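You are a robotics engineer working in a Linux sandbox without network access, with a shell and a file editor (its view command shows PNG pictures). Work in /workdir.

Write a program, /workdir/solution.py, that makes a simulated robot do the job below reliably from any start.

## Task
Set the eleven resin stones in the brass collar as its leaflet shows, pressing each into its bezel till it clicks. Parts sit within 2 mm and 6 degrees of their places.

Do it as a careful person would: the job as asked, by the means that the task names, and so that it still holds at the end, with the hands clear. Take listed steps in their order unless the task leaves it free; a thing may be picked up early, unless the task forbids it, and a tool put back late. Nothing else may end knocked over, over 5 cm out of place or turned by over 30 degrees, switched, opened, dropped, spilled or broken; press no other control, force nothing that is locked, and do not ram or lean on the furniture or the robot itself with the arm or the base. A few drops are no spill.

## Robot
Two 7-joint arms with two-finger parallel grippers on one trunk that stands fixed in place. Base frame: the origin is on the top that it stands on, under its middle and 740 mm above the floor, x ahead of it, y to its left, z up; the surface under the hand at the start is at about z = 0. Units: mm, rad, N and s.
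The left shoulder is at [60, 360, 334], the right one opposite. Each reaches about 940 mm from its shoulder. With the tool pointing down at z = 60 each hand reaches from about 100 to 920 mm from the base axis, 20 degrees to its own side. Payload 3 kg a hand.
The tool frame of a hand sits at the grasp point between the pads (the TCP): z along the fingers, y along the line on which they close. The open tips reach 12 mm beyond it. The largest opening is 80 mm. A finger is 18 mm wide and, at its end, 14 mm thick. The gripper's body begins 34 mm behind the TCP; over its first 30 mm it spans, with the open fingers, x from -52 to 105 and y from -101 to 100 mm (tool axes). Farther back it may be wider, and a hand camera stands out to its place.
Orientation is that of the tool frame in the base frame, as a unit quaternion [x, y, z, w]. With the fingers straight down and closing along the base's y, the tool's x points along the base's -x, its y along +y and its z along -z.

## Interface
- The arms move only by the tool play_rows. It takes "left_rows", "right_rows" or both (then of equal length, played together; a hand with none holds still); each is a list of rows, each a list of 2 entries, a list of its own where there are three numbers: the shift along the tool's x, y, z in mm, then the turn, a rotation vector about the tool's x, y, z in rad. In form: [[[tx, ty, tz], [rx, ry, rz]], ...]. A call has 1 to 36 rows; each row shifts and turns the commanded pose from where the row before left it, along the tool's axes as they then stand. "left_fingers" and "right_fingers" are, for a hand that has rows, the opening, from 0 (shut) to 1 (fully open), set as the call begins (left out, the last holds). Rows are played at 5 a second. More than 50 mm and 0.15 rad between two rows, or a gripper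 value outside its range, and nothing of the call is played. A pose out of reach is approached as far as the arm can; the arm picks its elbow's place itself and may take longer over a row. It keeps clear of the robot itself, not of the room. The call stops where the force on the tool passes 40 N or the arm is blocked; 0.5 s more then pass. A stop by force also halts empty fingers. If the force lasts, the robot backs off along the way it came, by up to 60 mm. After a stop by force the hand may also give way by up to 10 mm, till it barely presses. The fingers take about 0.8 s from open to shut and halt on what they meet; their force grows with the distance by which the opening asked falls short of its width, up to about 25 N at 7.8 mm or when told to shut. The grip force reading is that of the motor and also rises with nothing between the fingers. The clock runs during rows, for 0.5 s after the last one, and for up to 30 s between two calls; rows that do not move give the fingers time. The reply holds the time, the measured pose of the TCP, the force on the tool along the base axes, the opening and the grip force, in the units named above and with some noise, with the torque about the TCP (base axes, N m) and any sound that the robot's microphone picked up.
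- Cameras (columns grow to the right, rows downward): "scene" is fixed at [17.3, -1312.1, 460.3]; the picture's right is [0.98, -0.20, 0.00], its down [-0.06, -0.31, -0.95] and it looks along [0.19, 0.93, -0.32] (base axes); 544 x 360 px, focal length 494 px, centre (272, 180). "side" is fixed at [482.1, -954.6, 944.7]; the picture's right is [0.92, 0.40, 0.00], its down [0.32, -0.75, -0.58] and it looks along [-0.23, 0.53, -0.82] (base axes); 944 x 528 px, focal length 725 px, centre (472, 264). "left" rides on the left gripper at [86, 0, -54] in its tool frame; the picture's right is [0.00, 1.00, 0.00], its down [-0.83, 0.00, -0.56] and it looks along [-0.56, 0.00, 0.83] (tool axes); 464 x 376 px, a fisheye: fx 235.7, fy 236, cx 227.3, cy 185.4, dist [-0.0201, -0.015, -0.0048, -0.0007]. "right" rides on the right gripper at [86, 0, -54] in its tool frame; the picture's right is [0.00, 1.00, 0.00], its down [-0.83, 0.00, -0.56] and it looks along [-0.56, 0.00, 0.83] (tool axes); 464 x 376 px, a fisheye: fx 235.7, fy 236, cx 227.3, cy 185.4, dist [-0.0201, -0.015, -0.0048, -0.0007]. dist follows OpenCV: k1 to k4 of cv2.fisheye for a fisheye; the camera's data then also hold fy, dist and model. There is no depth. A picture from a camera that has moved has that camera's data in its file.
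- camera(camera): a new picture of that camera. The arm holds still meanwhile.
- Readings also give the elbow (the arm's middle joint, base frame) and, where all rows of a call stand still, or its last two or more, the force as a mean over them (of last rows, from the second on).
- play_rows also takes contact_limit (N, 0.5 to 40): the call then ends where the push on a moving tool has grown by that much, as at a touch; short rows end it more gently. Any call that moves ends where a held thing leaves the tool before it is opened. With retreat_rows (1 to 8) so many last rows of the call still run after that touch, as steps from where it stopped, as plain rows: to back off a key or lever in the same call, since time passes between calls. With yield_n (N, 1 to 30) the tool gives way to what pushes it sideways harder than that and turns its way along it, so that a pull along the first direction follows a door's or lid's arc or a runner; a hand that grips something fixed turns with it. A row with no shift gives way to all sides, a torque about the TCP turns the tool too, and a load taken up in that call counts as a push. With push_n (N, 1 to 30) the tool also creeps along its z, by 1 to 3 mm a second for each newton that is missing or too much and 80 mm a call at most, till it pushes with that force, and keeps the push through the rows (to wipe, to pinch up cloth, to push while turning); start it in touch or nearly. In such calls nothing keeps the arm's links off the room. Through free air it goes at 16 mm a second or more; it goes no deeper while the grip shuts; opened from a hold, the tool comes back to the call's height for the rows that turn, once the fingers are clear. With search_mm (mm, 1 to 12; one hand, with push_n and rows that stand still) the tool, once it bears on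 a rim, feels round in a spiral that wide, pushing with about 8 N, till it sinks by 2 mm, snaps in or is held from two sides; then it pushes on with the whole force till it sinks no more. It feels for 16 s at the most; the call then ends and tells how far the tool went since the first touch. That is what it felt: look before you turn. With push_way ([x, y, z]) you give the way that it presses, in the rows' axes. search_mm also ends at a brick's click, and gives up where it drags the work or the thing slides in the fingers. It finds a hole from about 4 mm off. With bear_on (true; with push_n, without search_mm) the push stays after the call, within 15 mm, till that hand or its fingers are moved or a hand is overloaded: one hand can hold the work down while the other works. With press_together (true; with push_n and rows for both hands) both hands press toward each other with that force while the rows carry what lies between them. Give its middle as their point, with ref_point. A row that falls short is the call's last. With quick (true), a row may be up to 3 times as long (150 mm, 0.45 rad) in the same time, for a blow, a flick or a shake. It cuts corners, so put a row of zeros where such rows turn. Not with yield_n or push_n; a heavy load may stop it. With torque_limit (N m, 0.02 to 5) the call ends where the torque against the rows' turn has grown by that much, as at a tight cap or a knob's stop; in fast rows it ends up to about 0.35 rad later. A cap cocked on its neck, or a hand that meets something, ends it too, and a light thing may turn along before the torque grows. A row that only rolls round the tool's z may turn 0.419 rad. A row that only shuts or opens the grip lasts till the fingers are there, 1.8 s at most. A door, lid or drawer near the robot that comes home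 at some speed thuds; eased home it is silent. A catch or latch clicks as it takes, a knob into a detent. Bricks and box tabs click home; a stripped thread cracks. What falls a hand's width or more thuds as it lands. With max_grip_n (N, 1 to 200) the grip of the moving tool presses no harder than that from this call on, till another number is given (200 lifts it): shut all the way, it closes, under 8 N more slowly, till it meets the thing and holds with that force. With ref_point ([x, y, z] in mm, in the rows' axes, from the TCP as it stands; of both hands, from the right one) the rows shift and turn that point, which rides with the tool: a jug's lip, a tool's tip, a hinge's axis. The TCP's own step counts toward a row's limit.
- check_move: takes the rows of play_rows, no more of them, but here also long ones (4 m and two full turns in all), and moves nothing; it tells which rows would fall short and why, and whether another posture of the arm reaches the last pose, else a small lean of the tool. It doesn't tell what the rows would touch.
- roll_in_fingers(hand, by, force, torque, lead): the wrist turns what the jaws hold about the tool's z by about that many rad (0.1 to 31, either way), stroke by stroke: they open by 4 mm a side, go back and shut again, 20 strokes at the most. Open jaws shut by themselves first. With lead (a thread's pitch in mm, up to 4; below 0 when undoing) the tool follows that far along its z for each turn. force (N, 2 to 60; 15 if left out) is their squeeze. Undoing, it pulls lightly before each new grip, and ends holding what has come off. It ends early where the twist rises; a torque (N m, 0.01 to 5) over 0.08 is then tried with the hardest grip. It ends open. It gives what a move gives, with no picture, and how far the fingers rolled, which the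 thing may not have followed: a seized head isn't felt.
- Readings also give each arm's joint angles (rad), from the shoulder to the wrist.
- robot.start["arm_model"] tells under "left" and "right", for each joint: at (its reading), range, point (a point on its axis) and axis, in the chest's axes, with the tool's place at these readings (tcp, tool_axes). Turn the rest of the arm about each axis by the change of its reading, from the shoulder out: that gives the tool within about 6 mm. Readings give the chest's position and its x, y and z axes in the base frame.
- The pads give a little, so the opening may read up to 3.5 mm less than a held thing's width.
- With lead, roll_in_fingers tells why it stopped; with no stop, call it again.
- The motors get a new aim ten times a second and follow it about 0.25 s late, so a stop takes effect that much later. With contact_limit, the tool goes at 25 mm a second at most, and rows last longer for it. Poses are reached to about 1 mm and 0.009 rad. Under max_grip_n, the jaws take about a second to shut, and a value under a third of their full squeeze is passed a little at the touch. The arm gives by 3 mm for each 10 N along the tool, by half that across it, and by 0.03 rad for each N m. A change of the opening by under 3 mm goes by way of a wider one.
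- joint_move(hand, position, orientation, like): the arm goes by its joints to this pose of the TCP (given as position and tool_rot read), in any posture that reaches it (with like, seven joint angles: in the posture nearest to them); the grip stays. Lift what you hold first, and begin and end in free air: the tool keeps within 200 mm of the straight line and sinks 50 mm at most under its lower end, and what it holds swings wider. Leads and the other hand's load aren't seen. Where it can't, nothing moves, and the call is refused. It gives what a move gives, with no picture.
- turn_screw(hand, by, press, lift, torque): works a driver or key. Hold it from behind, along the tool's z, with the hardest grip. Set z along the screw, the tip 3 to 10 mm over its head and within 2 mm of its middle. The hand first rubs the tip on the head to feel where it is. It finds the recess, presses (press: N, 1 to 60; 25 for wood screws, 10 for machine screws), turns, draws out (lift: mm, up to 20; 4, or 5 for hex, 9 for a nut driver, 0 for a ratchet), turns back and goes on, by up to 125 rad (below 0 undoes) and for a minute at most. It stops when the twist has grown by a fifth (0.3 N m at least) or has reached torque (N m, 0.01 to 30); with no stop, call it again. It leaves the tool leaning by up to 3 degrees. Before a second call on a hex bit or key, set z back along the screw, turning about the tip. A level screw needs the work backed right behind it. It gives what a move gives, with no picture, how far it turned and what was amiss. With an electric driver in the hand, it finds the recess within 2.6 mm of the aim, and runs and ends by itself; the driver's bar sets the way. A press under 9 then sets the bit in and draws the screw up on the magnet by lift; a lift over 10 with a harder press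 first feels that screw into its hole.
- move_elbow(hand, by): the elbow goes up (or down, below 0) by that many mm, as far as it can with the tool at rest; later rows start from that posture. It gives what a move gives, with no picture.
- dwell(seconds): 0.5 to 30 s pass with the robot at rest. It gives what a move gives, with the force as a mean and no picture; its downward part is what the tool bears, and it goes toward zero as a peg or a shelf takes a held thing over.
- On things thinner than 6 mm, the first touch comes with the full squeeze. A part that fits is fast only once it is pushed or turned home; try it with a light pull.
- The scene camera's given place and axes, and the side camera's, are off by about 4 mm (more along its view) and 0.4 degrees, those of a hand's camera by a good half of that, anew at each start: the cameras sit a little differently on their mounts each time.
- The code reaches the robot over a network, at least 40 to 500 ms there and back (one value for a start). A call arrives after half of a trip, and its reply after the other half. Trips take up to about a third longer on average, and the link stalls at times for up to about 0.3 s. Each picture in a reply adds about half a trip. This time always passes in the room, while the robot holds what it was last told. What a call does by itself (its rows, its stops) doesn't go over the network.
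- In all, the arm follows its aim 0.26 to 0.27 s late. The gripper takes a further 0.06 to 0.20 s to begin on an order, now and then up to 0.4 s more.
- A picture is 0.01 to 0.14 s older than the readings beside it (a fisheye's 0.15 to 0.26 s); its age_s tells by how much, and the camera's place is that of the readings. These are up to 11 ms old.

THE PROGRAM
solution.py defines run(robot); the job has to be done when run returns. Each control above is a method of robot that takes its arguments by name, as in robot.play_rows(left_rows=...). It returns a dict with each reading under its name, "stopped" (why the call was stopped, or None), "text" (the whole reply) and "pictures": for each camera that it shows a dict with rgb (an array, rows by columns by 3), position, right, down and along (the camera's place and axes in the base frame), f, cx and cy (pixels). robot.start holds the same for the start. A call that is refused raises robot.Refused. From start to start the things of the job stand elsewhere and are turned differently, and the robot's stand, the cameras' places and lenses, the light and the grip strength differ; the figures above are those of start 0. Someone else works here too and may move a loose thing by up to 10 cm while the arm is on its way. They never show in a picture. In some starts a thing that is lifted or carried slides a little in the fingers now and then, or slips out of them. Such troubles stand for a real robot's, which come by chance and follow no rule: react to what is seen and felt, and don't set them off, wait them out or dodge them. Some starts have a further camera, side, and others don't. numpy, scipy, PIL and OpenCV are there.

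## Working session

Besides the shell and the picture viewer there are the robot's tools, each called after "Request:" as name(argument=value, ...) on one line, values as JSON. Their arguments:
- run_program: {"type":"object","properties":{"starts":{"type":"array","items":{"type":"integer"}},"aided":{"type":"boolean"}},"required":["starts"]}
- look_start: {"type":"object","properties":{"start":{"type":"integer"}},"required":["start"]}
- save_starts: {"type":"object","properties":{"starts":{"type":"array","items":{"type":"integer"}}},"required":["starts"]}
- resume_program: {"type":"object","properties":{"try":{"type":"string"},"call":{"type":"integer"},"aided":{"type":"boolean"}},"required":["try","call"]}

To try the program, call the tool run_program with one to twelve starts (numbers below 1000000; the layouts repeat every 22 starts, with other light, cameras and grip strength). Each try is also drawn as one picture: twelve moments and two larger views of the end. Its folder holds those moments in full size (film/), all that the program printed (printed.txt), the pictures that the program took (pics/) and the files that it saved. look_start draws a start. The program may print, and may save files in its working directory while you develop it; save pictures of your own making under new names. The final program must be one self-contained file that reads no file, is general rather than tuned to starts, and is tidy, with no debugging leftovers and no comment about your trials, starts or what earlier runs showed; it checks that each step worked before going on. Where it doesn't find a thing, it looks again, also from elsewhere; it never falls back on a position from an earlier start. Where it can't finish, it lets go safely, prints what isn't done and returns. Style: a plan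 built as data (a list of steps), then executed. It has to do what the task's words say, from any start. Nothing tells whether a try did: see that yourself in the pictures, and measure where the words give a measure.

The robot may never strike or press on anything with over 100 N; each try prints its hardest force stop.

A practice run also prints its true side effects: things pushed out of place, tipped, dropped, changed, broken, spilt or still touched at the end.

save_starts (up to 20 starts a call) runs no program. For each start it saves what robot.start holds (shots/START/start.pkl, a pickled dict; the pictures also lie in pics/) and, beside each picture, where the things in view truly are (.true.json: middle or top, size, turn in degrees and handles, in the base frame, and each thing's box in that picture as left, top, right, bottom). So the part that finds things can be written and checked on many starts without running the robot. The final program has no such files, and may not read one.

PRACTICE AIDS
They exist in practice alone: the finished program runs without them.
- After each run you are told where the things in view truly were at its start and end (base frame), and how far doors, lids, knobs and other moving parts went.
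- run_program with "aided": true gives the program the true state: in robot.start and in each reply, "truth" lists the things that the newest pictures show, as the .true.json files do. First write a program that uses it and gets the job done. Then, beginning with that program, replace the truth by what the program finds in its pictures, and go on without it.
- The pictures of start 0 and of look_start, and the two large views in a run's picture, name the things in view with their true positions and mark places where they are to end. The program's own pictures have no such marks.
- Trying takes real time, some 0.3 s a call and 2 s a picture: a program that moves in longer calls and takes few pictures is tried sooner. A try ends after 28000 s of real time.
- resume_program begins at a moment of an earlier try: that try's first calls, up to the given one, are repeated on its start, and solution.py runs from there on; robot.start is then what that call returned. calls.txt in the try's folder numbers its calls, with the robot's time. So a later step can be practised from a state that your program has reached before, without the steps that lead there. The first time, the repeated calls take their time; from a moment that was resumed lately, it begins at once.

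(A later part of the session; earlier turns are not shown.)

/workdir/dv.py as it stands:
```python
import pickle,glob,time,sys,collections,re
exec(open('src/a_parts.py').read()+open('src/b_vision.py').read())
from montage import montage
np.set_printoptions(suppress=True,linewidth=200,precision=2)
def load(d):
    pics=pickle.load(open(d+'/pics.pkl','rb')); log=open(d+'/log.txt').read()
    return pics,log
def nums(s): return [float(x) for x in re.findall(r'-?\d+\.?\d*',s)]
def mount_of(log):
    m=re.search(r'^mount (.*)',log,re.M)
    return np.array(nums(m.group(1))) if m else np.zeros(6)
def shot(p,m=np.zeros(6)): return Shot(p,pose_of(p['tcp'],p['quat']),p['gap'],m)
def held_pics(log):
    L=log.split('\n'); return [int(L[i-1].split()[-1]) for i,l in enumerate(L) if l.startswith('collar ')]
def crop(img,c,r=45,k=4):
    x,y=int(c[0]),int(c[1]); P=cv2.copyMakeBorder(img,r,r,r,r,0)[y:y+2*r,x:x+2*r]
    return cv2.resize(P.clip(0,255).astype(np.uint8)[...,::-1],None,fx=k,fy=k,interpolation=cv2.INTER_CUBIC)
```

```bash
cd /workdir && cat src/e_job.py src/z_dev.py exp2.py build.sh mkexp.sh
```

```text
# The job ------------------------------------------------------------------------------------

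HIGH_VIEWS = [np.array([385.0, y, 300.0, 0.0, 25.0, 0.0]) for y in (-300, -450, -130, 20)]
UPRIGHT_ARM = [0.2, -0.3, 0.0, 2.4, 0.0, 1.4, 0.2]     # joint angles with the elbow on top
ABOVE_BEZEL = 7.0       # of a stone's foot over its seat, for the last look
IN_BEZEL = 2.9          # a foot nearer to the seat than this has passed the rim
MOST_ASKEW = 4.0        # a stone that is turned by more than this in its bezel is set again


@dataclass(frozen=True)
class Load:
    """A stone in the fingers."""
    cut: Cut
    grip: Grip
    foot: np.ndarray    # in the tool's frame
    turn: float         # the tool's yaw against the stone's

    def at(self, pose):
        return Stone(self.cut, pose[:3] + axes_of(pose) @ self.foot, pose[3] - self.turn)

    def pose_for(self, foot, yaw):
        return placing(self.foot, foot, (yaw + self.turn, self.grip.pitch, 0))

    def tipped(self):
        """The load as it will lie once the hand has gone to its other pitch."""
        cut, pitch = self.cut.lying(self.cut.lie - 90), self.grip.tip_to
        grip = tipping_grip(cut, 90 * np.sign(pitch), pitch, pitch)
        pose = grip.pose(Stone(cut, np.zeros(3), 0.0))
        return Load(cut, grip, -pose[:3] @ axes_of(pose), grip.turn)


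class Job:
    def __init__(self, robot):
        self.arm = Arm(robot)
        self.board = None   # the collar as first measured; it has some play between the pins
        self.collar = None
        self.loose = []     # stones that lie about
        self.done = []      # bezels that hold their stone
        self.load = None
        self.lean = 0.0     # of the way by which the hand last went down

    # Knowing where things are

    def terrain(self, without=None, filled=None):
        stones = [stone for stone in self.loose if stone is not without]
        bezels = self.done if filled is None else filled
        return Terrain(self.board, stones + [self.collar.seated(bezel) for bezel in bezels])

    def observe(self):
        """Take a picture, bring the list of loose stones up to date, and return those seen."""
        shot = self.arm.shot()
        taken = [self.collar.seated(bezel) for bezel in self.done]
        taken += [self.load.at(self.arm.pose)] if self.load else []
        seen = [stone for stone in find_stones(shot, self.board, taken)
                if all(length(stone.foot - other.foot) > 10 for other in taken)]
        missed = [fit_stone(shot, s, (4, 3, 2)) for s in self.loose if shot.faces(s) and not s.among(seen, 16)]
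        seen += [stone for stone in missed if stone.match > 0.6]
        sure = [stone for stone in seen if shot.faces(stone)]
        kept = [stone for stone in self.loose if not shot.faces(stone) and not stone.among(sure, 16)]
        self.loose = sure + kept + [s for s in seen if not shot.faces(s) and not s.among(kept, 16)]
        dbg("saw", [f"{s.cut.name[:2]}{s.cut.lie or ''}{s.foot[:2]}{s.yaw:.0f}/{s.match:.2f}" for s in sure], "of", len(self.loose))  #DBG
        return seen

    def look_again(self, stone):
        near = [other for other in self.observe() if other.among([stone], 130)]
        if not near:
            raise Setback(f"the {stone.cut.name} stone is not where it was")
        found = min(near, key=lambda other: length(other.foot - stone.foot))
        period = found.cut.period
        found.yaw = stone.yaw + (wrap(found.yaw - stone.yaw, period) if period else 0)
        self.loose = [found] + [other for other in self.loose if not other.among([found], 15)]
        dbg_stone("look", found)  #DBG
        return found

    def look_closely(self, stone):
        if not any(self.travel(pose) for pose in itertools.islice(viewpoints(stone.foot, self.terrain()), 6)):
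            raise Setback(f"there is no close view of the {stone.cut.name} stone")
        return self.look_again(stone)

    def look_down_on(self, stone):
        """A picture from straight above the stone, where its outline tells its turn best."""
        views = overhead_views(stone.foot, twist_of(self.arm.pose), self.arm.gap, self.terrain())
        any(self.travel(pose) for pose in itertools.islice(views, 4))
        return self.arm.shot()

    def follow_collar(self, shot):
        collar, _, agreeing = fit_collar([shot], self.collar, (4, 2, 2))
        dbg("collar", collar.origin, collar.yaw, agreeing)  #DBG
        if agreeing > 40:
            self.collar = collar

    def view(self, x, y, height, yaw=0.0):
        """Bring the camera over a point of the collar's frame."""
        lens = self.board.to_base([x, y, height])
        return self.travel(placing(LENS, lens, (self.board.yaw + yaw, 25, 0)))

    def wanted(self, cut):
        return sum(bezel.cut is cut and bezel not in self.done for bezel in BEZELS)

    def candidates(self, cut):
        """The loose stones of that cut, no more than are wanted, the surest first."""
        stones = sorted((stone for stone in self.loose if stone.cut.name == cut.name), key=lambda stone: -stone.match)
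        return stones[:self.wanted(cut)]

    def nearest(self, cut, point):
        if not self.candidates(cut):
            raise Setback(f"no {cut.name} stone is in sight")
        return min(self.candidates(cut), key=lambda stone: length(stone.foot - point))

    # Getting about

    def travel(self, end, opening=None, then=()):
        """Go to a pose above the work, if there is a way there and on to further poses."""
        corners = (self.load.at(end).corners() - end[:3]) @ axes_of(end) if self.load else None
        routes = self.terrain().routes(self.arm.pose, end, max(self.arm.gap, opening or 0), corners)
        for route in itertools.islice(routes, 3):
            if self.arm.reaches(*route, *then):
                self.arm.go(*route, opening=opening)
                return True
        return False

    def approach(self, stone, options):
        """Hover over a stone by one of the options, till a last picture agrees with the plan.

        Returns the option, or None if none will do, and the stone as last seen.
        """
        for _ in range(4):
            for way in itertools.islice(options(stone), 15):
                if self.travel(way.descent(stone, self.board)[0], way.opening(stone), way.work(stone)):
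                    break
            else:
                return None, stone
            planned, stone = stone, self.look_again(stone)
            if length(stone.foot - planned.foot) < 4 and way.fits(stone, self.terrain(stone), way.least_margin):
                dbg("WAY", way)  #DBG
                self.lean = way.lean
                return way, stone
        raise Setback(f"no two pictures of the {stone.cut.name} stone agree")

    def rise(self):
        """Lift the fingertips to the height at which the hand travels."""
        pose = self.arm.pose
        lowest = carried(np.vstack(fingers(self.arm.gap)), pose[None])[..., 2].min()
        height = self.board.origin[2] + CARRY_HEIGHT - lowest
        if height > 3:
            self.arm.go(moved(pose, height * slant(pose, self.lean)), step=12)

    # Handling a stone

    def hover(self, stone, grip):
        if not self.travel(grip.descent(stone, self.board)[0], None if self.load else grip.opening(stone)):
            raise Setback(f"there is no way to the place of the {stone.cut.name} stone")
        self.lean = grip.lean

    def grasp(self, stone, grip):
        arm, pose = self.arm, grip.pose(stone)
        arm.go(grip.raised(stone, 14))
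        arm.settle(grip.raised(stone, 14), 1.0)
        if arm.feel(moved(pose, 0.5 * UP), limit=5, step=2.0) and arm.pose[2] > pose[2] + 2:
            raise Setback(f"the fingers met something beside the {stone.cut.name} stone")
        arm.settle(pose, 1.0)
        arm.set_fingers(0)
        if not -5 < arm.gap - stone.cut.width(grip.turn) < 2.5:
            raise Setback(f"the fingers shut to {arm.gap:.0f} mm on the {stone.cut.name} stone")
        foot = (stone.foot - arm.pose[:3]) @ axes_of(arm.pose) * [1, 0, 1]
        turn = grip.turn + (0 if stone.cut.sides else wrap(arm.pose[3] - pose[3]))
        self.load = Load(stone.cut, grip, foot, turn)

    def comes_free(self):
        """Lift the gripped stone a little; if the collar comes with it, put it back and let go."""
        low = self.arm.pose
        self.arm.go(moved(low, 5 * UP), step=2)
        if self.arm.weight() < 0.5:
            return True
        self.arm.feel(low)
        self.let_go(1.5)
        return False

    def pick(self, stone, grip):
        self.grasp(stone, grip)
        self.loose.remove(stone)
        if on_plate(*self.board.to_own(stone.foot)[:2]) and not self.comes_free():
            raise Setback(f"the {stone.cut.name} stone is fast in the collar")
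        self.rise()
        self.check_load()

    def check_load(self):
        if self.arm.gap < 8:
            raise Setback(f"the {self.load.cut.name} stone slipped out of the fingers")

    def let_go(self, play):
        self.arm.set_fingers(max(self.arm.gap, self.load.cut.width(self.load.turn)) + 2 * play)
        self.load = None
        self.rise()

    def put_down(self, suits=lambda place: True):
        """Lay the stone in the fingers on a free place of the mat, and return that place."""
        arm, load = self.arm, self.load
        places = resting_places(load.at(arm.pose), load.grip, self.terrain())
        for place in itertools.islice(filter(suits, places), 12):
            if self.travel(load.grip.descent(place, self.board)[0], then=load.grip.work(place)):
                self.observe()
                if load.grip.fits(place, self.terrain(), 2):
                    break
        else:
            raise Setback(f"there is no place for the {load.cut.name} stone")
        self.check_load()
        self.lean = load.grip.lean
        arm.go(load.grip.raised(place, 10), step=15)
        arm.feel(load.pose_for(place.foot - 1.5 * UP, place.yaw), limit=3, step=1.0)
        self.let_go(load.grip.play)
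        return place

    def drag(self, stone, drag):
        """Slide a stone over the mat, and return the place where it should end."""
        arm, pose = self.arm, drag.pose(stone)
        arm.go(drag.raised(stone, 9), moved(pose, 3.5 * UP), step=12)
        arm.settle(moved(pose, 3.5 * UP))
        if not arm.feel(moved(pose, -6 * UP), limit=2, step=0.5):
            raise Setback(f"the fingertip missed the {stone.cut.name} stone")
        arm.slide(drag.shift, force=6.0)
        self.rise()
        return replace(stone, foot=stone.foot + drag.shift)

    def grips_for(self, stone, bezel, margins=(4, 2)):
        """The grips that lead into that bezel, once the earlier ones are filled."""
        terrain = self.terrain(stone, filled=BEZELS[:BEZELS.index(bezel)])
        return direct_grips(stone, self.collar.seated(bezel), terrain, margins)

    def shift(self, stone, suits):
        """Carry a stone to a place that suits or, where no grip reaches it, drag it."""
        grip, stone = self.approach(stone, lambda stone: rough_grips(stone, self.terrain(stone)))
        if grip:
            self.pick(stone, grip)
            return self.look_again(self.put_down(suits))
        drag, stone = self.approach(stone, lambda stone: drags(stone, self.terrain(stone)))
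        if not drag:
            raise Setback(f"the {stone.cut.name} stone lies out of the hand's reach")
        return self.look_again(self.drag(stone, drag))

    def turn_over(self, stone):
        """Give a stone that is not upright a quarter turn, or carry it to where there is room for that."""
        grip, stone = self.approach(stone, lambda stone: tipping_grips(stone, self.terrain(stone)))
        if not grip:
            return self.shift(stone, lambda place: any(tipping_grips(place, self.terrain(), (4,))))
        self.pick(stone, grip)
        self.load = self.load.tipped()
        return self.look_closely(self.put_down())

    def improve(self, stone, bezel):
        if stone.cut.lie != UPRIGHT:
            return self.turn_over(stone)
        return self.shift(stone, lambda place: any(self.grips_for(place, bezel, (4,))))

    def make_handy(self, stone, bezel):
        if not any(self.grips_for(stone, bezel, (4,))):
            stone = self.look_closely(stone)
        for _ in range(6):
            if any(self.grips_for(stone, bezel)):
                return stone
            stone = self.improve(stone, bezel)
        raise Setback(f"the {stone.cut.name} stone does not come within reach")

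    def take(self, bezel):
        """Pick up a stone for that bezel."""
        stone = self.nearest(bezel.cut, self.collar.seated(bezel).foot)
        for _ in range(3):
            grip, stone = self.approach(self.make_handy(stone, bezel), lambda stone: self.grips_for(stone, bezel))
            if grip:
                break
            stone = self.improve(stone, bezel)
        else:
            raise Setback(f"there is no grip on the {bezel} stone")
        if stone.cut.oval:
            stone.yaw = fit_stone(self.look_down_on(stone), stone, (4, 3, 2, 2)).yaw
            dbg_stone("above", stone)  #DBG
            self.hover(stone, grip)
        self.pick(stone, grip)

    def bring(self, bezel):
        """Carry the stone over its bezel."""
        target, load = self.collar.seated(bezel), self.load
        setting = setting_grip(target, self.terrain(), load.grip.pitch)
        if not setting:
            raise Setback(f"there is no room at the {bezel} bezel")
        turn = load.turn - load.grip.turn + setting.turn
        self.load = replace(load, grip=replace(load.grip, turn=setting.turn), turn=turn)
        self.hover(target, setting)

    def over(self, bezel, height, turn=0.0):
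        """The pose that holds the stone that far above its seat."""
        target = self.collar.seated(bezel)
        return self.load.pose_for(target.foot + height * UP, target.yaw + turn)

    def line_up(self, bezel):
        """Hold the stone just over its bezel, and measure both in the same picture."""
        arm, load = self.arm, self.load
        arm.go(self.over(bezel, ABOVE_BEZEL + 1), step=10)
        self.check_load()
        shot = arm.shot()
        self.follow_collar(shot)
        expected = load.at(arm.pose)
        seen = fit_stone(shot, expected, (6, 4, 2, 2), slide=heading(arm.pose[3]))
        dbg("held", (seen.foot - expected.foot) @ spin(arm.pose[3]), seen.match)  #DBG
        dbg_stone("expected", expected); dbg_stone("seen", seen)  #DBG
        if seen.match > 0.25:
            slid = seen.foot - expected.foot
            trust = 1.0 if length(slid) > 3 else 0.5
            self.load = replace(load, foot=load.foot + trust * slid @ axes_of(arm.pose))

    def insert(self, bezel):
        """Lower the stone into its bezel and push it home."""
        arm = self.arm
        arm.sounds.clear()
        arm.settle(self.over(bezel, 5), 0.55)
        arm.feel(self.over(bezel, -3), limit=4, step=0.6)
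        dbg("touch", (arm.pose - self.over(bezel, 0))[:3], arm.sounds)  #DBG
< truncated lines 320-323 >
....over(bezel, 0))[:3], arm.sounds)  #DBG
        self.check_load()
        if arm.pose[2] > self.over(bezel, IN_BEZEL + 2 * ("snap" in arm.sounds))[2]:
            raise Setback(f"the {bezel} stone does not go into its bezel")
        arm.push(6)
        self.done.append(bezel)

    def sits_true(self, bezel):
        """Whether the stone in that bezel, seen from above, is in its place and not askew."""
        shot = self.look_down_on(self.collar.seated(bezel))
        self.follow_collar(shot)
        target = self.collar.seated(bezel)
        seen = fit_stone(shot, target, (4, 3, 2, 2))
        dbg_stone("seated", seen); dbg("off", seen.foot - target.foot, seen.yaw - target.yaw)  #DBG
        if "snap" not in self.arm.sounds and (seen.match < 0.5 or length(seen.foot - target.foot) > 2.5):
            self.done.remove(bezel)
            raise Setback(f"the {bezel} stone does not lie in its bezel")
        return not bezel.cut.period or seen.match < 0.7 or abs(seen.yaw - target.yaw) < MOST_ASKEW

    def take_out(self, bezel):
        """Lift the stone out of that bezel; False, with empty fingers, if it stays fast."""
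        target = self.collar.seated(bezel)
        grip = setting_grip(target, self.terrain(filled=self.done[:-1]), 25)
        if not grip:
            return False
        grip = replace(grip, height=grip.height + 1)
        self.hover(target, grip)
        self.grasp(target, grip)
        if not self.comes_free():
            return False
        self.done.remove(bezel)
        return True

    def tap(self, spot, force):
        """Come down on a spot with the shut fingertips; returns the height at which they stopped."""
        arm = self.arm
        hover, above, below = (placing([-PAD, 0, TIP], np.r_[spot[:2], z], (self.board.yaw, 25, 0))
                               for z in (self.board.origin[2] + CARRY_HEIGHT, spot[2] + 6, spot[2] - 7))
        if not self.travel(hover, opening=0):
            raise Setback("the collar is out of reach")
        self.lean = 0.0
        arm.go(above, step=10)
        arm.settle(above)
        arm.feel(below, limit=force, step=0.6)
        height = arm.pose[2] - above[2] + 6
        self.rise()
        return height

    # The steps of the plan

    def make_room(self):
        x, y, _ = self.arm.reading["left_position"]
        self.arm.park_left(np.array([x, y + 30, 400.0]), np.array([570.0, 260.0, 420.0]))
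        self.arm.go_by_joints(HIGH_VIEWS[0], UPRIGHT_ARM)

    def find_collar(self):
        for pose in HIGH_VIEWS:
            self.arm.go(pose, opening=FULL_OPENING)
            shot = self.arm.shot()
            rough = spot_collar(shot)
            if rough:
                collar, _, agreeing = fit_collar([shot], rough, (4, 3, 2))
                if agreeing > 40:
                    self.board = self.collar = collar
                    return
        raise Setback("the collar is not in sight")

    def feel_board(self):
        """Touch the board inside the collar to learn its height."""
        offset = self.tap(self.board.to_base(NECK), force=2.5)
        dbg("board", offset)  #DBG
        if abs(offset) > 4.5:
            raise Setback("the board is not at the height expected")
        self.board = self.collar = replace(self.board, origin=self.board.origin + offset * UP)

    def calibrate(self):
        """Measure the collar and the camera's mount together, from several sides."""
        self.arm.set_fingers(FULL_OPENING)
        views = ((9, -45, 175, 60), (-11, 0, 175, 0), (9, 45, 175, -60), (10, 170, 290, 0), (10, -170, 290, 0))
        shots = [self.arm.shot() for view in views if self.view(*view)]
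        if len(shots) < 3:
            raise Setback("there are too few views of the collar")
        collar, mount, agreeing = fit_collar(shots, self.collar, (7, 5, 3, 2), self.arm.mount)
        dbg("calibrated", collar.origin, collar.yaw, agreeing); dbg("mount", *mount)  #DBG
        if agreeing < 60:
            raise Setback("the pictures of the collar do not agree")
        self.board, self.collar, self.arm.mount = collar, collar, mount

    def survey(self):
        """Look over the bench until all the stones that are still to be set are known."""
        def missing():
            return [cut.name for cut in CUTS if len(self.candidates(cut)) < self.wanted(cut)]

        views = [(10, -170, 290), (0, 0, 290), (10, 170, 290)]
        further = [(x, y, 230) for x in (70, -50) for y in (260, 130, 0, -130, -260)]
        for view in views + further:
            if (view in views or missing()) and self.view(*view):
                self.observe()
        if missing():
            raise Setback("stones not in sight: " + ", ".join(missing()))

    def lay_out(self, cut):
        bezel = [bezel for bezel in BEZELS if bezel.cut is cut][-1]
        for known in self.candidates(cut):
            self.make_handy(self.nearest(cut, known.foot), bezel)

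    def set_stone(self, bezel):
        if bezel not in self.done:
            self.take(bezel)
            self.bring(bezel)
            self.line_up(bezel)
            self.insert(bezel)
            self.let_go(1.5)
        true = self.sits_true(bezel)
        if true and self.arm.sounds[-1:] != ["snap"]:
            self.press(bezel)
        if not (true and "snap" in self.arm.sounds) and any(self.take_out(bezel) for _ in range(3)):
            raise Setback(f"the {bezel} stone " + ("did not click" if true else "went in askew"))
        dbg("SET", bezel)  #DBG

    def press(self, bezel):
        height = self.tap(self.collar.seated(bezel).foot + bezel.cut.thickness * UP, force=15)
        dbg("pressed", bezel, height, self.arm.sounds)  #DBG
        if abs(height) > 4:
            raise Setback(f"the {bezel} stone is not at the height of its seat")

    def inspect(self):
        """Check in a picture that every bezel holds its stone."""
        if not self.view(10, 0, 190):
            raise Setback("there is no view of the collar")
        shot = self.arm.shot()
        self.follow_collar(shot)
        for bezel in BEZELS:
            target = self.collar.seated(bezel)
            seen = fit_stone(shot, target)
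            dbg("inspect", bezel, seen.foot - target.foot, seen.yaw - target.yaw, seen.match)  #DBG
            if seen.match < 0.3 or length(seen.foot - target.foot) > 3:
                raise Setback(f"the {bezel} stone does not show in its bezel")

    def withdraw(self):
        """Leave the bench with empty fingers."""
        if self.load:
            self.arm.feel(moved(self.arm.pose, -self.arm.pose[2] * UP), limit=3, step=2.0)
            self.let_go(2.0)
        if self.board and not self.travel(HIGH_VIEWS[0]):
            self.arm.go(moved(self.arm.pose, 60 * UP))

    # After a setback

    def empty_hand(self):
        if self.load and self.arm.gap < 8:
            self.load = None
        if not self.load:
            self.arm.set_fingers(self.arm.gap + 4)
        self.rise()
        if self.load:
            self.put_down()

    def recover(self):
        if self.board:
            self.empty_hand()
            self.survey()


@dataclass(frozen=True)
class Step:
    name: str
    action: object
    arguments: tuple = ()
    attempts: int = 4
    needed: bool = True


PLAN = [
    Step("make room for the right arm", Job.make_room),
    Step("find the collar", Job.find_collar),
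    Step("feel the board", Job.feel_board, needed=False),
    Step("measure the collar", Job.calibrate),
    Step("find the stones", Job.survey, attempts=2, needed=False),
    *[Step(f"lay out the {cut.name} stones", Job.lay_out, (cut,), needed=False) for cut in CUTS],
    *[Step(f"set the {bezel} stone", Job.set_stone, (bezel,), attempts=7) for bezel in BEZELS],
    *[Step(f"make sure of the {bezel} stone", Job.press, (bezel,), attempts=2, needed=False) for bezel in BEZELS],
    Step("check the collar", Job.inspect, attempts=2),
]


def succeeds(job, name, action, *arguments):
    try:
        action(job, *arguments)
    except (Setback, job.arm.robot.Refused) as setback:
        print(f"{name}: {setback}")
        dbg("SETBACK", setback)  #DBG
        return False
    return True


def carry_out(job, step):
    """Try a step till it works, and put things in order after each failure."""
    for _ in range(step.attempts):
        dbg("=====", step.name, _)  #DBG
        if succeeds(job, step.name, step.action, *step.arguments):
            return True
        for _ in range(3):
            if succeeds(job, "recover", Job.recover) or not job.load:
                break
    return False


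def run(robot):
    job, remaining = Job(robot), list(PLAN)
    while remaining and (carry_out(job, remaining[0]) or not remaining[0].needed):
        remaining.pop(0)
    succeeds(job, "withdraw", Job.withdraw)
    if remaining:
        print("Not done: " + "; ".join(step.name for step in remaining))
    else:
        print("All eleven stones are set.")


# ---- development harness
import pickle as _pickle, re as _re, time as _time, traceback as _tb
_LOG = []; _PICS = []; _TRUTH = {}
np.set_printoptions(suppress=True, linewidth=200, precision=1)
def dbg(*a):
    _LOG.append(" ".join(f"{x:.2f}" if isinstance(x, float) else str(x) for x in a))
def dbg_stone(tag, s):
    T = [t for t in _TRUTH.get("now") or [] if t["name"].endswith("stone") and s.cut.name in t["name"]]
    if T:
        t = min(T, key=lambda t: length(np.array(t["centre"]) - s.foot))
        dy = wrap(s.yaw - t["yaw"] - (90 if s.cut.name in ("teal", "purple", "green") else 0), s.cut.period) if s.cut.period else 0.0
        dbg(tag, s.cut.name, s.foot, "minus truth", s.foot - t["centre"] + [0, 0, 6], float(dy), s.match, *(["lie", s.cut.lie, "tilt", t["tilt"]] if s.cut.lie or t["tilt"] > 4 else []))
    else: dbg(tag, s.cut.name, s.foot, float(s.yaw), s.match)
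class _Proxy:
    def __init__(s, robot):
        s.r = robot; s.start = robot.start; s.Refused = robot.Refused; s.n = 0; s.last = dict(robot.start)
    def __getattr__(s, name):
        def call(**kw):
            s.n += 1
            try: r = getattr(s.r, name)(**kw)
            except s.r.Refused as e:
                _LOG.append(f"  #{s.n} {name} REFUSED {e}"); raise
            k = {a.replace("right_", ""): (len(v) if a.endswith("rows") else round(v, 2) if isinstance(v, float) else v) for a, v in kw.items() if a not in ("push_way", "position", "orientation", "like", "hand")}
            t = " ".join(f"{a}={v}" for a, v in k.items())
            if name == "camera":
                p = dict(r["pictures"][kw["camera"]]); p.update(tcp=s.last["right_position"], quat=s.last["right_tool_rot"], gap=s.last["right_finger_gap"], truth=r.get("truth"), call=s.n)
                _PICS.append(p); _LOG.append(f"  #{s.n} picture {len(_PICS) - 1}"); _TRUTH["now"] = r.get("truth")
            elif name == "check_move":
                if "fall short" in r["text"]: _LOG.append(f"  #{s.n} check {r['text'][:200]}")
            else:
                s.last.update(r)
                extra = [l[:130] for l in r["text"].split("\n") if not _re.match(r"(left_|right_|chest|clock|right joints|left joints|stops so far|hardest press)", l)]
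                _LOG.append(f"  #{s.n} {t} t{r['clock']:.0f} {pose_of(r['right_position'], r['right_tool_rot'])} F{np.array(r.get('right_mean force', r['right_wrist_force']))} g{r['right_finger_gap']} q3 {r['right_joint angles'][2]:.1f} {' | '.join(extra)}")
            return r
        return call
_run = run
def run(robot):
    t0 = _time.time()
    try: _run(_Proxy(robot))
    except Exception:
        _LOG.append(_tb.format_exc()); print(_tb.format_exc()[-600:])
    finally:
        _LOG.append(f"real time {_time.time() - t0:.0f}")
        open("log.txt", "w").write("\n".join(_LOG) + "\n"); _pickle.dump(_PICS, open("pics.pkl", "wb"))


def run(robot):
    job = Job(robot); arm = job.arm
    for step in PLAN[:5]:
        carry_out(job, step)
    def true_of(stone):
        T = [t for t in _TRUTH["now"] if t["name"].endswith("stone") and stone.cut.name in t["name"]]
        return min(T, key=lambda t: length(np.array(t["centre"]) - stone.foot)) if T else {"tilt": -1}
    forced = {}
    again = Job.look_again
    def look_again(self, stone):
        found = again(self, stone)
        if true_of(found)["tilt"] > 150: found.cut = found.cut.lying(180)
        if forced.get("flip") and found.cut.lie == 90: found.yaw += 180
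        return found
    Job.look_again = look_again
    def views(stone):
        for twist, off, h in ((0, 0, 160), (50, 0, 160), (0, 55, 150), (-60, 70, 150), (30, 120, 170)):
            b = bearing_of(stone.foot) + twist
            pose = placing(LENS, np.r_[(stone.foot - off * heading(b))[:2], h], (b, 25, 0))
            if job.terrain().admits(pose, arm.gap, 4) and job.travel(pose):
                arm.shot(); dbg("VIEW", stone.cut.name, len(_PICS) - 1, true_of(stone))
    order = CUTS if robot.start["left_position"][2] % 2 < 1 else CUTS[::-1]
    for cut in order:
        try:
            stone = max(job.candidates(cut), key=lambda s: s.foot[0])
            for n in range(4):
                stone = job.look_closely(stone)
                if n < 2 and stone.cut.lie != 180:      # knock it over on purpose
                    forced["flip"] = True
                    def options(s):
                        if s.cut.lie == 90: return tipping_grips(s, job.terrain(s))
                        turns = (-90, 90) if s.cut.oval else square_turns(s.cut)
                        return ranked([tipping_grip(s.cut, t, *p) for t in turns for p in (TIPPING, TIPPING[::-1])], s, job.terrain(s), (4, 2))
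                    for _ in range(2):
                        grip, stone = job.approach(job.look_again(stone), options)
                        if grip: break
                        stone = job.shift(stone, lambda place: any(options(place)))
                    forced["flip"] = False
                    lie = stone.cut.lie
                    job.pick(stone, grip)
                    job.load = replace(job.load, cut=cut.lying(180 if lie == 0 else 270)).tipped()
                    stone = job.look_closely(job.put_down())
                elif stone.cut.lie:
                    lie = stone.cut.lie
                    for _ in range(3):
                        if stone.cut.lie == lie: stone = job.turn_over(stone)
                dbg("EXP", cut.name, n, "lie", stone.cut.lie, "true", true_of(stone)["tilt"])
                if n < 2: views(stone)
        except Setback as e:
            print(cut.name, e); dbg("SETBACK", e); forced["flip"] = False; succeeds(job, "recover", Job.recover)
    succeeds(job, "withdraw", Job.withdraw)
#!/bin/bash
cd /workdir
if [ "$1" = final ]; then cat src/[a-e]_*.py | grep -v '#DBG' > solution.py; else cat src/[a-e]_*.py src/z_dev.py > solution.py; fi
python -c "import solution" && wc -l solution.py
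#!/bin/bash
cd /workdir; cat src/[a-e]_*.py exp2.py src/z_dev.py > solution.py; python -c "import solution"
```

```bash
cd /workdir && sed -n 312,330p src/e_job.py; cat vw.py sm.py bench.py; ls runs | tail -30
```

```text
    def insert(self, bezel):
        """Lower the stone into its bezel and push it home."""
        arm = self.arm
        arm.sounds.clear()
        arm.settle(self.over(bezel, 5), 0.55)
        arm.feel(self.over(bezel, -3), limit=4, step=0.6)
        dbg("touch", (arm.pose - self.over(bezel, 0))[:3], arm.sounds)  #DBG
        for radius in (2.5, 4):
            if "snap" not in arm.sounds:
                arm.push(14, search_mm=radius)
                dbg("searched", (arm.pose - self.over(bezel, 0))[:3], arm.sounds)  #DBG
        self.check_load()
        if arm.pose[2] > self.over(bezel, IN_BEZEL + 2 * ("snap" in arm.sounds))[2]:
            raise Setback(f"the {bezel} stone does not go into its bezel")
        arm.push(6)
        self.done.append(bezel)

    def sits_true(self, bezel):
# vw.py run k1 k2 ... : tile pictures
exec(open('dv.py').read())
d=glob.glob('runs/'+sys.argv[1]+'*')[0]; pics,log=load(d); T=[]
for k in sys.argv[2:]:
    p=pics[int(k)]; im=np.ascontiguousarray(p['rgb'][...,::-1]); im=cv2.resize(im,None,fx=1.5,fy=1.5,interpolation=cv2.INTER_CUBIC); cv2.putText(im,k,(5,20),0,0.7,(0,255,255),2); T.append(im)
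    print(k,[(t['name'].split()[-2],t['centre'],t['yaw'],t['tilt']) for t in p.get('truth') or [] if t['name'].endswith('stone') and (t['tilt']>3 or 10<t['centre'][2]<28 or t['centre'][2]>31)])
T+= [T[0]*0]*(len(T)%2)
cv2.imwrite('v/a.png',np.vstack([np.hstack(T[i:i+2]) for i in range(0,len(T),2)]))
import sys,glob,re
for d in sorted(sum((glob.glob('runs/'+a+'_*') for a in sys.argv[1:]),[])):
    try: L=open(d+'/log.txt').read().split('\n')
    except OSError: print(d,'no log'); continue
    c=lambda p:sum(l.startswith(p) for l in L)
    print(d[5:],'set',c('SET '),'search',c('searched'),'twist',c('twisted'),'press',c('pressed'),'drag',c('WAY Drag'),'grips',c('WAY Grip'),'refused',sum(' check ' in l for l in L),'maxq3',max(abs(float(x)) for x in re.findall(r'q3 (\S+)','\n'.join(L))),L[-2])
    step=''
    for i,l in enumerate(L):
        if l.startswith('====='): step=l[6:]
        if l.startswith('SETBACK') or l.startswith('Traceback'): print('    line',i+1,step,'::',l[8:200])
exec(open('dv.py').read())
def collar_of(log):
    m=re.search(r'^calibrated (.*)',log,re.M); n=nums(m.group(1)); return Collar(np.array(n[:3]),n[3])
def items(pattern):
    for d in sorted(sum((glob.glob('runs/'+a+'_*') for a in pattern),[])):
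        try: pics,log=load(d); col=collar_of(log)
        except Exception: continue
        m=mount_of(log)
        for k,p in enumerate(pics):
            if k>=6 and p.get('truth'): yield d,k,shot(p,m),col,p
def truth_stones(p,col):
    out=[]
    for t in p['truth']:
        if t['name'].endswith('stone'):
            cut=[c for c in CUTS if c.name in t['name']][0]
            s=Stone(cut,np.array([*t['centre'][:2],t['foot_top_z'][0]+col.origin[2]]),t['yaw']+(90 if cut.name in('teal','purple','green') else 0)); s.tilt=t['tilt']; out.append(s)
    return out
if __name__=='__main__':
    n=collections.Counter(); E=collections.defaultdict(list); t0=time.time()
    for d,k,s,col,p in items(sys.argv[1:]):
        T=truth_stones(p,col); F=find_stones(s,col,[t for t in T if t.foot[2]>22])
        for t in T:
            if t.foot[2]<5 and s.faces(t):
                n[t.cut.name]+=1
                if not t.among(F,6): n['miss '+t.cut.name]+=1; print('miss',d[5:],k,t.cut.name,t.foot)
        for f in F:
            for t in T:
                if t.foot[2]<5 and t.among([f],6) and s.faces(t) and length(s.origin-t.foot)<175:
                    E[t.cut.name].append((*(f.foot-t.foot-[1,1,0]*np.mean([g.foot-u.foot for g in [f] for u in [t]],0)*0)[:2],wrap(f.yaw-t.yaw,t.cut.period or 1e-3),f.match))
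            if not f.among(T,14): n['false '+f.cut.name]+=1; print('false',d[5:],k,f.cut.name,f.foot,col.to_own(f.foot)[:2],round(f.match,2),s.faces(f))
            if sum(g.among([f],12) for g in F)>1: n['double']+=1
    print(sorted(n.items()),time.time()-t0)
    for c,v in E.items():
        v=np.array(v); print(c,len(v),'yaw',np.percentile(abs(v[:,2]),[50,90,100]),'match',np.percentile(v[:,3],[0,10,50]))
013_start33
014_start33
015_start33
016_start25
016_start28
016_start30
016_start34
016_start37
016_start41
017_start28
018_start34
019_start34
020_start34
021_start25
021_start28
021_start30
021_start34
021_start37
021_start41
022_start37
023_start28
024_start25
024_start28
024_start30
024_start34
024_start37
024_start42
025_start30
025_start42
026_start28
```

```bash
cd /workdir && grep -n "VIEW\|EXP\|SETBACK" runs/026*/log.txt | cut -c1-260 | head -60
```

```text
80:EXP green 0 lie 180 true 180
84:VIEW green 14 {'name': 'six-sided green stone', 'centre': [322.0, -231.0, 6.0], 'size': [24.0, 21.0, 12.0], 'yaw': -23.0, 'tilt': 180, 'foot_top_z': [0.0, 12.0]}
88:VIEW green 15 {'name': 'six-sided green stone', 'centre': [322.0, -231.0, 6.0], 'size': [24.0, 21.0, 12.0], 'yaw': -23.0, 'tilt': 180, 'foot_top_z': [0.0, 12.0]}
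92:VIEW green 16 {'name': 'six-sided green stone', 'centre': [322.0, -231.0, 6.0], 'size': [24.0, 21.0, 12.0], 'yaw': -23.0, 'tilt': 180, 'foot_top_z': [0.0, 12.0]}
96:VIEW green 17 {'name': 'six-sided green stone', 'centre': [322.0, -231.0, 6.0], 'size': [24.0, 21.0, 12.0], 'yaw': -23.0, 'tilt': 180, 'foot_top_z': [0.0, 12.0]}
100:VIEW green 18 {'name': 'six-sided green stone', 'centre': [322.0, -231.0, 6.0], 'size': [24.0, 21.0, 12.0], 'yaw': -23.0, 'tilt': 180, 'foot_top_z': [0.0, 12.0]}
148:EXP green 1 lie 90 true 90
152:VIEW green 26 {'name': 'six-sided green stone', 'centre': [357.0, -220.0, 11.0], 'size': [24.0, 21.0, 12.0], 'yaw': -45.0, 'tilt': 90, 'foot_top_z': [-5.0, 26.0]}
156:VIEW green 27 {'name': 'six-sided green stone', 'centre': [357.0, -220.0, 11.0], 'size': [24.0, 21.0, 12.0], 'yaw': -45.0, 'tilt': 90, 'foot_top_z': [-5.0, 26.0]}
160:VIEW green 28 {'name': 'six-sided green stone', 'centre': [357.0, -220.0, 11.0], 'size': [24.0, 21.0, 12.0], 'yaw': -45.0, 'tilt': 90, 'foot_top_z': [-5.0, 26.0]}
164:VIEW green 29 {'name': 'six-sided green stone', 'centre': [357.0, -220.0, 11.0], 'size': [24.0, 21.0, 12.0], 'yaw': -45.0, 'tilt': 90, 'foot_top_z': [-5.0, 26.0]}
168:VIEW green 30 {'name': 'six-sided green stone', 'centre': [357.0, -220.0, 11.0], 'size': [24.0, 21.0, 12.0], 'yaw': -45.0, 'tilt': 90, 'foot_top_z': [-5.0, 26.0]}
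215:EXP green 2 lie 0 true 0
221:EXP green 3 lie 0 true 0
```

```bash
cd /workdir && python vw.py 026_start28 13 14 16 26 && sed -n 150,260p runs/026*/log.txt | cut -c1-230
```

```text
13 [('green', [322.0, -231.0, 6.0], -23.0, 180)]
14 [('green', [322.0, -231.0, 6.0], -23.0, 180)]
16 [('green', [322.0, -231.0, 6.0], -23.0, 180)]
26 [('green', [357.0, -220.0, 11.0], -45.0, 90)]
  #134 rows=1 t172 [ 405.9 -194.3   73.9   25.1   24.9    0.2] F[-0.  -0.1 -0.2] g31.7 q3 -1.0 
  #135 picture 26
VIEW green 26 {'name': 'six-sided green stone', 'centre': [357.0, -220.0, 11.0], 'size': [24.0, 21.0, 12.0], 'yaw': -45.0, 'tilt': 90, 'foot_top_z': [-5.0, 26.0]}
  #137 rows=10 t175 [ 368.6 -169.9   74.8   75.6   25.1   -0.1] F[-0.1  0.2  0.1] g31.7 q3 -1.0 
  #138 rows=1 t176 [ 368.6 -169.8   74.8   75.6   25.1   -0.1] F[ 0.3 -0.1  0.3] g31.7 q3 -1.0 
  #139 picture 27
VIEW green 27 {'name': 'six-sided green stone', 'centre': [357.0, -220.0, 11.0], 'size': [24.0, 21.0, 12.0], 'yaw': -45.0, 'tilt': 90, 'foot_top_z': [-5.0, 26.0]}
  #141 rows=10 t179 [ 353.8 -219.7   64.6   25.7   24.9   -0.1] F[ 0.1 -0.3 -0.1] g31.7 q3 -1.1 
  #142 rows=1 t180 [ 353.9 -219.7   64.6   25.7   24.9   -0.1] F[ 0.1  0.5 -0. ] g31.7 q3 -1.1 
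  #143 picture 28
VIEW green 28 {'name': 'six-sided green stone', 'centre': [357.0, -220.0, 11.0], 'size': [24.0, 21.0, 12.0], 'yaw': -45.0, 'tilt': 90, 'foot_top_z': [-5.0, 26.0]}
  #145 rows=11 t183 [ 344.8 -210.6   64.4  -34.8   25.2   -0. ] F[ 0.2 -0.  -0.2] g31.7 q3 -1.1 
  #146 rows=1 t184 [ 344.8 -210.7   64.4  -34.8   25.1   -0.1] F[0.3 0.  0.1] g31.7 q3 -1.1 
  #147 picture 29
VIEW green 29 {'name': 'six-sided green stone', 'centre': [357.0, -220.0, 11.0], 'size': [24.0, 21.0, 12.0], 'yaw': -45.0, 'tilt': 90, 'foot_top_z': [-5.0, 26.0]}
  #149 rows=15 t188 [ 315.8 -273.2   85.1   55.4   24.6    0. ] F[-0.3 -0.1  0.1] g31.7 q3 -1.6 
  #150 rows=1 t188 [ 315.9 -273.1   85.2   55.3   24.7   -0. ] F[-0.1  0.1 -0.2] g31.7 q3 -1.6 
  #151 picture 30
VIEW green 30 {'name': 'six-sided green stone', 'centre': [357.0, -220.0, 11.0], 'size': [24.0, 21.0, 12.0], 'yaw': -45.0, 'tilt': 90, 'foot_top_z': [-5.0, 26.0]}
  #153 rows=7 t191 [ 377.1 -211.9   69.7   25.5   25.1   -0. ] F[0.6 0.3 0.1] g31.7 q3 -1.0 
  #154 rows=1 t192 [ 377.  -211.9   69.7   25.5   25.1   -0. ] F[-0.3 -0.4 -0.2] g31.7 q3 -1.0 
  #155 picture 31
saw ['gr90[ 355.1 -219.9]316/0.85', 'gr[ 288.3 -163.3]40/0.79', 're[ 353.  -146.6]8/0.75', 'pu[ 247.8 -216.9]111/0.71'] of 12
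look green [ 355.1 -219.9    1.2] minus truth [-1.9  0.1 -3.8] -88.85 0.85 lie 90 tilt 90
  #157 rows=10 fingers=0.4 t196 [ 354.5 -219.4   65.    46.    -9.9    0.1] F[-0.1  0.  -0.1] g31.7 q3 -0.4 
  #158 rows=1 t196 [ 354.5 -219.3   65.    46.    -9.8    0.1] F[ 0.  -0.2  0.1] g31.7 q3 -0.4 
  #159 picture 32
saw ['pu[ 247.6 -217.6]111/0.62'] of 12
look green [ 357.9 -216.9    1.2] minus truth [ 0.9  3.1 -3.8] -0.51 0.50 lie 0 tilt 90
  #161 rows=19 fingers=0.36 t202 [ 352.4 -212.6   65.5  -45.5  -32.2    0.4] F[ 0.2 -0.3  0.2] g28.5 q3 -0.7 
  #162 rows=1 t203 [ 352.5 -212.6   65.5  -45.5  -32.2    0.4] F[ 0.3 -0.1  0.2] g28.5 q3 -0.7 
  #163 picture 33
saw [] of 12
look green [ 354.4 -219.9    1.2] minus truth [-2.6  0.1 -3.8] -89.62 0.69 lie 90 tilt 90
  #165 rows=19 fingers=0.4 t211 [ 354.4 -223.5   64.5   45.6   -9.8    0.1] F[-0.3  0.2  0.4] g31.7 q3 -1.1 
  #166 rows=1 t212 [ 354.4 -223.5   64.4   45.5   -9.9    0.1] F[-0.2 -0.  -0.3] g31.7 q3 -1.1 
  #167 picture 34
saw ['pu90[ 247.7 -219.8]288/0.75'] of 12
look green [ 288.6 -166.6    1.2] minus truth [-1.4 -3.6  1.2] 3.76 0.56
  #168 check right hand would fall short: row 12 (row 12: the arm would meet the robot's body; short by 16.0 mm and 0.0 rad; another posture of the arm reaches the last pose)
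  #169 check right hand would fall short: row 12 (row 12: the arm would meet the robot's body; short by 24.0 mm and 0.0 rad; another posture of the arm reaches the last pose)
  #170 check right hand would fall short: row 12 (row 12: the arm would meet the robot's body; short by 22.0 mm and 0.0 rad; another posture of the arm reaches the last pose)
  #172 rows=11 fingers=0.34 t217 [ 293.7 -144.4   67.6   72.9   25.     0.1] F[0.1 0.2 0. ] g26.4 q3 -1.2 
  #173 rows=1 t218 [ 293.7 -144.5   67.6   72.9   25.     0.1] F[ 0.1 -0.1  0. ] g26.4 q3 -1.2 
  #174 picture 35
saw ['pu[ 246.5 -216.5]99/1.00', 'gr[ 288.1 -163. ]39/1.00', 'gr90[ 355.  -219.4]321/0.85'] of 12
look green [ 288.1 -163.     1.2] minus truth [-1.9 -0.   1.2] -0.21 1.00
WAY Grip(turn=np.float64(90.0), pitch=25, lean=1.0, play=3.0, height=3.0, lowest=0.0, tip_to=None)
  #175 rows=3 t220 [ 290.3 -158.3   31.6   68.7   25.     0. ] F[0.2 0.3 0.3] g26.4 q3 -1.1 
  #176 rows=2 t221 [ 290.6 -157.2   32.8   68.7   24.9   -0. ] F[-0.8 -0.1  0. ] g26.4 q3 -1.1 
  #177 rows=9 contact_limit=5 t224 [ 288.1 -164.2   19.4   68.7   25.     0. ] F[-1.   0.8  0.7] g26.4 q3 -1.0 
  #178 rows=4 fingers=0.0 t225 [ 288.1 -164.2   19.3   68.7   25.     0. ] F[-0.  0.  0.] g19.6 q3 -1.0 
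  #179 rows=6 t227 [ 295.1 -142.1   67.5   68.8   25.     0.1] F[ 0.5 -0.3  0.3] g19.6 q3 -1.2 
  #181 rows=8 t230 [ 274.4 -125.1   65.5  104.4   25.1   -0. ] F[ 0.3  0.1 -0.1] g19.6 q3 -1.2 
  #182 rows=1 t231 [ 274.4 -125.1   65.5  104.4   25.1   -0.2] F[ 0.2 -0.1 -0.2] g19.6 q3 -1.2 
  #183 picture 36
saw ['pu[ 246.3 -216.8]103/0.85', 'gr90[ 354.8 -219.3]317/0.85', 're[ 352.9 -146.6]4/0.77'] of 10
  #184 rows=4 t233 [ 278.1 -141.4   28.7  104.5   25.1    0.3] F[-0.4  0.   0.7] g19.6 q3 -1.0 
  #185 rows=14 contact_limit=3 t236 [ 278.9 -146.1   19.4  104.5   24.7   -0.1] F[-1.1  0.   0.9] g19.6 q3 -0.9 stopped in row 13 (right hand): the force on the tool changed by as much as was asked; the commanded pose now lies on 
  #186 rows=4 fingers=0.34 t238 [ 278.9 -146.1   19.4  104.5   24.7   -0.1] F[0.1 0.1 0.1] g26.6 q3 -0.9 
  #187 rows=6 t240 [ 274.8 -125.8   65.9  104.5   24.7   -0.1] F[-0.4  0.1  1.4] g26.6 q3 -1.2 
  #188 rows=1 t240 [ 274.9 -125.8   65.8  104.5   24.7   -0.1] F[ 0.2 -0.1  0.3] g26.6 q3 -1.2 
  #189 picture 37
saw ['gr[ 276.9 -144. ]14/0.96', 'pu[ 246.2 -216.6]102/0.94', 'gr90[ 354.6 -219.2]317/0.88', 're90[ 351.2 -147.9]15/0.75'] of 11
look green [ 276.9 -144.     1.2] minus truth [-1.1 -0.   1.2] -0.68 0.96
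EXP green 2 lie 0 true 0
  #191 rows=11 t245 [ 292.5 -126.    70.    45.    24.9   -0.3] F[-0.3 -0.1 -0.2] g26.6 q3 -1.2 
  #192 rows=1 t246 [ 292.5 -126.1   70.    45.1   24.9   -0.4] F[-0.  -0.1  0.3] g26.6 q3 -1.2 
  #193 picture 38
saw ['pu[ 246.5 -216.6]98/0.98', 'gr[ 276.9 -144.5]14/0.96', 'gr90[ 354.3 -219.7]317/0.83'] of 11
look green [ 276.9 -144.5    1.2] minus truth [-1.1 -0.5  1.2] -0.79 0.96
EXP green 3 lie 0 true 0
  #195 rows=11 t249 [ 214.2 -346.2   56.6    4.7   45.3    0.3] F[-0.2 -0.6 -0.2] g26.6 q3 -1.2 
  #196 rows=1 t250 [ 214.3 -346.1   56.6    4.8   45.3    0.3] F[-0.1  0.1  0.1] g26.6 q3 -1.2 
  #197 picture 39
saw ['bl[ 178.6 -349.1]-2/1.00', 'or[ 146.4 -231.1]6/0.79'] of 11
look blue [ 178.6 -349.1    1.2] minus truth [-1.4 -0.1  1.2] 0.00 1.00
  #198 rows=1 t252 [ 214.2 -346.1   56.6    4.8   45.3    0.3] F[ 0.3 -0.1  0.1] g26.6 q3 -1.2 
  #199 picture 40
saw ['bl[ 178.6 -349. ]-2/1.00', 'or[ 145.6 -231. ]9/0.75'] of 11
look blue [ 178.6 -349.     1.2] minus truth [-1.4  0.   1.2] 0.00 1.00
  #201 rows=8 fingers=1.0 t266 [ 229.  -315.6   68.2  -24.6   39.9   -0.3] F[ 0.  -0.2 -0. ] g79.8 q3 -1.4 
  #202 rows=1 t267 [ 229.  -315.6   68.2  -24.6   39.9   -0.3] F[ 0.2 -0.1 -0. ] g79.8 q3 -1.4 
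  #203 picture 41
saw ['bl[ 178.4 -349.2]-2/1.00', 'pu[ 246.3 -218.2]86/0.83', 'or[ 146.2 -230.5]2/0.79'] of 11
look blue [ 178.4 -349.2    1.2] minus truth [-1.6 -0.2  1.2] 0.00 1.00
WAY Drag(offset=array([ 22. ,  46. ,  27.9, -24.7,  40. ,   0. ]), shift=array([16.6, 61.8,  0. ]), height=np.float64(12.963564955187943), lean=1.0)
  #204 rows=6 t270 [ 201.2 -304.3   34.5  -24.6   39.9    0.2] F[-1.2 -0.3  0. ] g79.8 q3 -1.2 
  #205 rows=2 t271 [ 200.9 -302.3   31.9  -24.6   39.9    0.2] F[-0.4  0.5  0.2] g79.8 q3 -1.2 
  #206 rows=2 t272 [ 200.8 -302.3   31.9  -24.6   39.9    0.2] F[-0.3  0.   0.2] g79.8 q3 -1.2 
  #207 rows=2 t273 [ 200.3 -304.1   32.5  -24.9   40.1   -0.1] F[ 0.1  0.  -0.4] g79.8 q3 -1.2 
  #208 rows=2 t274 [ 200.8 -303.1   32.7  -24.9   40.1   -0.1] F[ 0.4  0.4 -0.4] g79.8 q3 -1.2 
  #209 rows=21 contact_limit=2 t277 [ 200.7 -303.4   27.   -24.4   40.    -0.3] F[-0.4  1.4  0.8] g79.3 q3 -1.1 stopped in row 15 (right hand): the force on the tool changed by as much as was asked; the commanded pose now lies on 
  #210 rows=4 push_n=6.0 t279 [ 200.8 -303.4   26.5  -24.5   40.2   -0.6] F[-0.3  1.2  5.2] g79.2 q3 -1.1 
  #211 rows=13 push_n=6.0 t282 [ 204.9 -288.8   26.6  -24.4   40.2   -0.6] F[-0.3 -1.9  5.4] g79.8 q3 -1.1 
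  #212 rows=13 push_n=6.0 t285 [ 209.5 -272.3   26.4  -24.3   40.2   -0.8] F[-0.6 -1.8  5.2] g79.8 q3 -1.1 
  #213 rows=13 push_n=6.0 t288 [ 212.8 -257.2   26.6  -24.8   39.8   -0.7] F[-0.7 -2.3  4.8] g80.0 q3 -1.1 
  #214 rows=13 push_n=6.0 t291 [ 217.6 -241.7   26.8  -24.3   40.4   -0.3] F[-0.5 -1.3  4.8] g79.6 q3 -1.1 
  #215 rows=6 t293 [ 247.1 -255.5   63.5  -24.2   40.4   -0.1] F[-0.1  0.5  0.9] g79.5 q3 -1.3 
  #216 rows=1 t294 [ 247.1 -255.6   63.5  -24.4   40.5    0. ] F[-0.1  0.1  0.1] g79.5 q3 -1.3 
  #217 picture 42
saw ['bl[ 195.4 -288.3]-0/0.98', 'pu[ 246.7 -216.9]97/0.96', 'or[ 145.4 -230.1]5/0.88', 'gr[ 276.4 -145.1]18/0.73'] of 11
look blue [ 195.4 -288.3    1.2] minus truth [-1.6 -0.3  1.2] 0.00 0.98
  #218 rows=1 t296 [ 247.1 -255.6   63.5  -24.4   40.5    0. ] F[-0.2 -0.1  0.3] g79.5 q3 -1.3 
  #219 picture 43
saw ['pu[ 246.7 -216.9]95/0.96', 'bl[ 195.4 -288.3]-3/0.96', 'or[ 145.5 -230.2]4/0.88', 'gr[ 276.5 -145. ]15/0.81'] of 11
look blue [ 195.4 -288.3    1.2] minus truth [-1.6 -0.3  1.2] 0.00 0.96
  #221 rows=16 fingers=0.34 t301 [ 208.7 -247.9   67.9   72.8   39.7   -0.1] F[-0.1  0.1  0.1] g27.3 q3 -1.3 
  #222 rows=1 t302 [ 208.8 -247.9   67.9   72.7   39.7   -0.1] F[-0.2 -0.  -0.1] g27.3 q3 -1.3 
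  #223 picture 44
saw ['bl[ 195.5 -287.9]2/1.00', 'or[ 145.3 -229.3]5/0.98'] of 12
```

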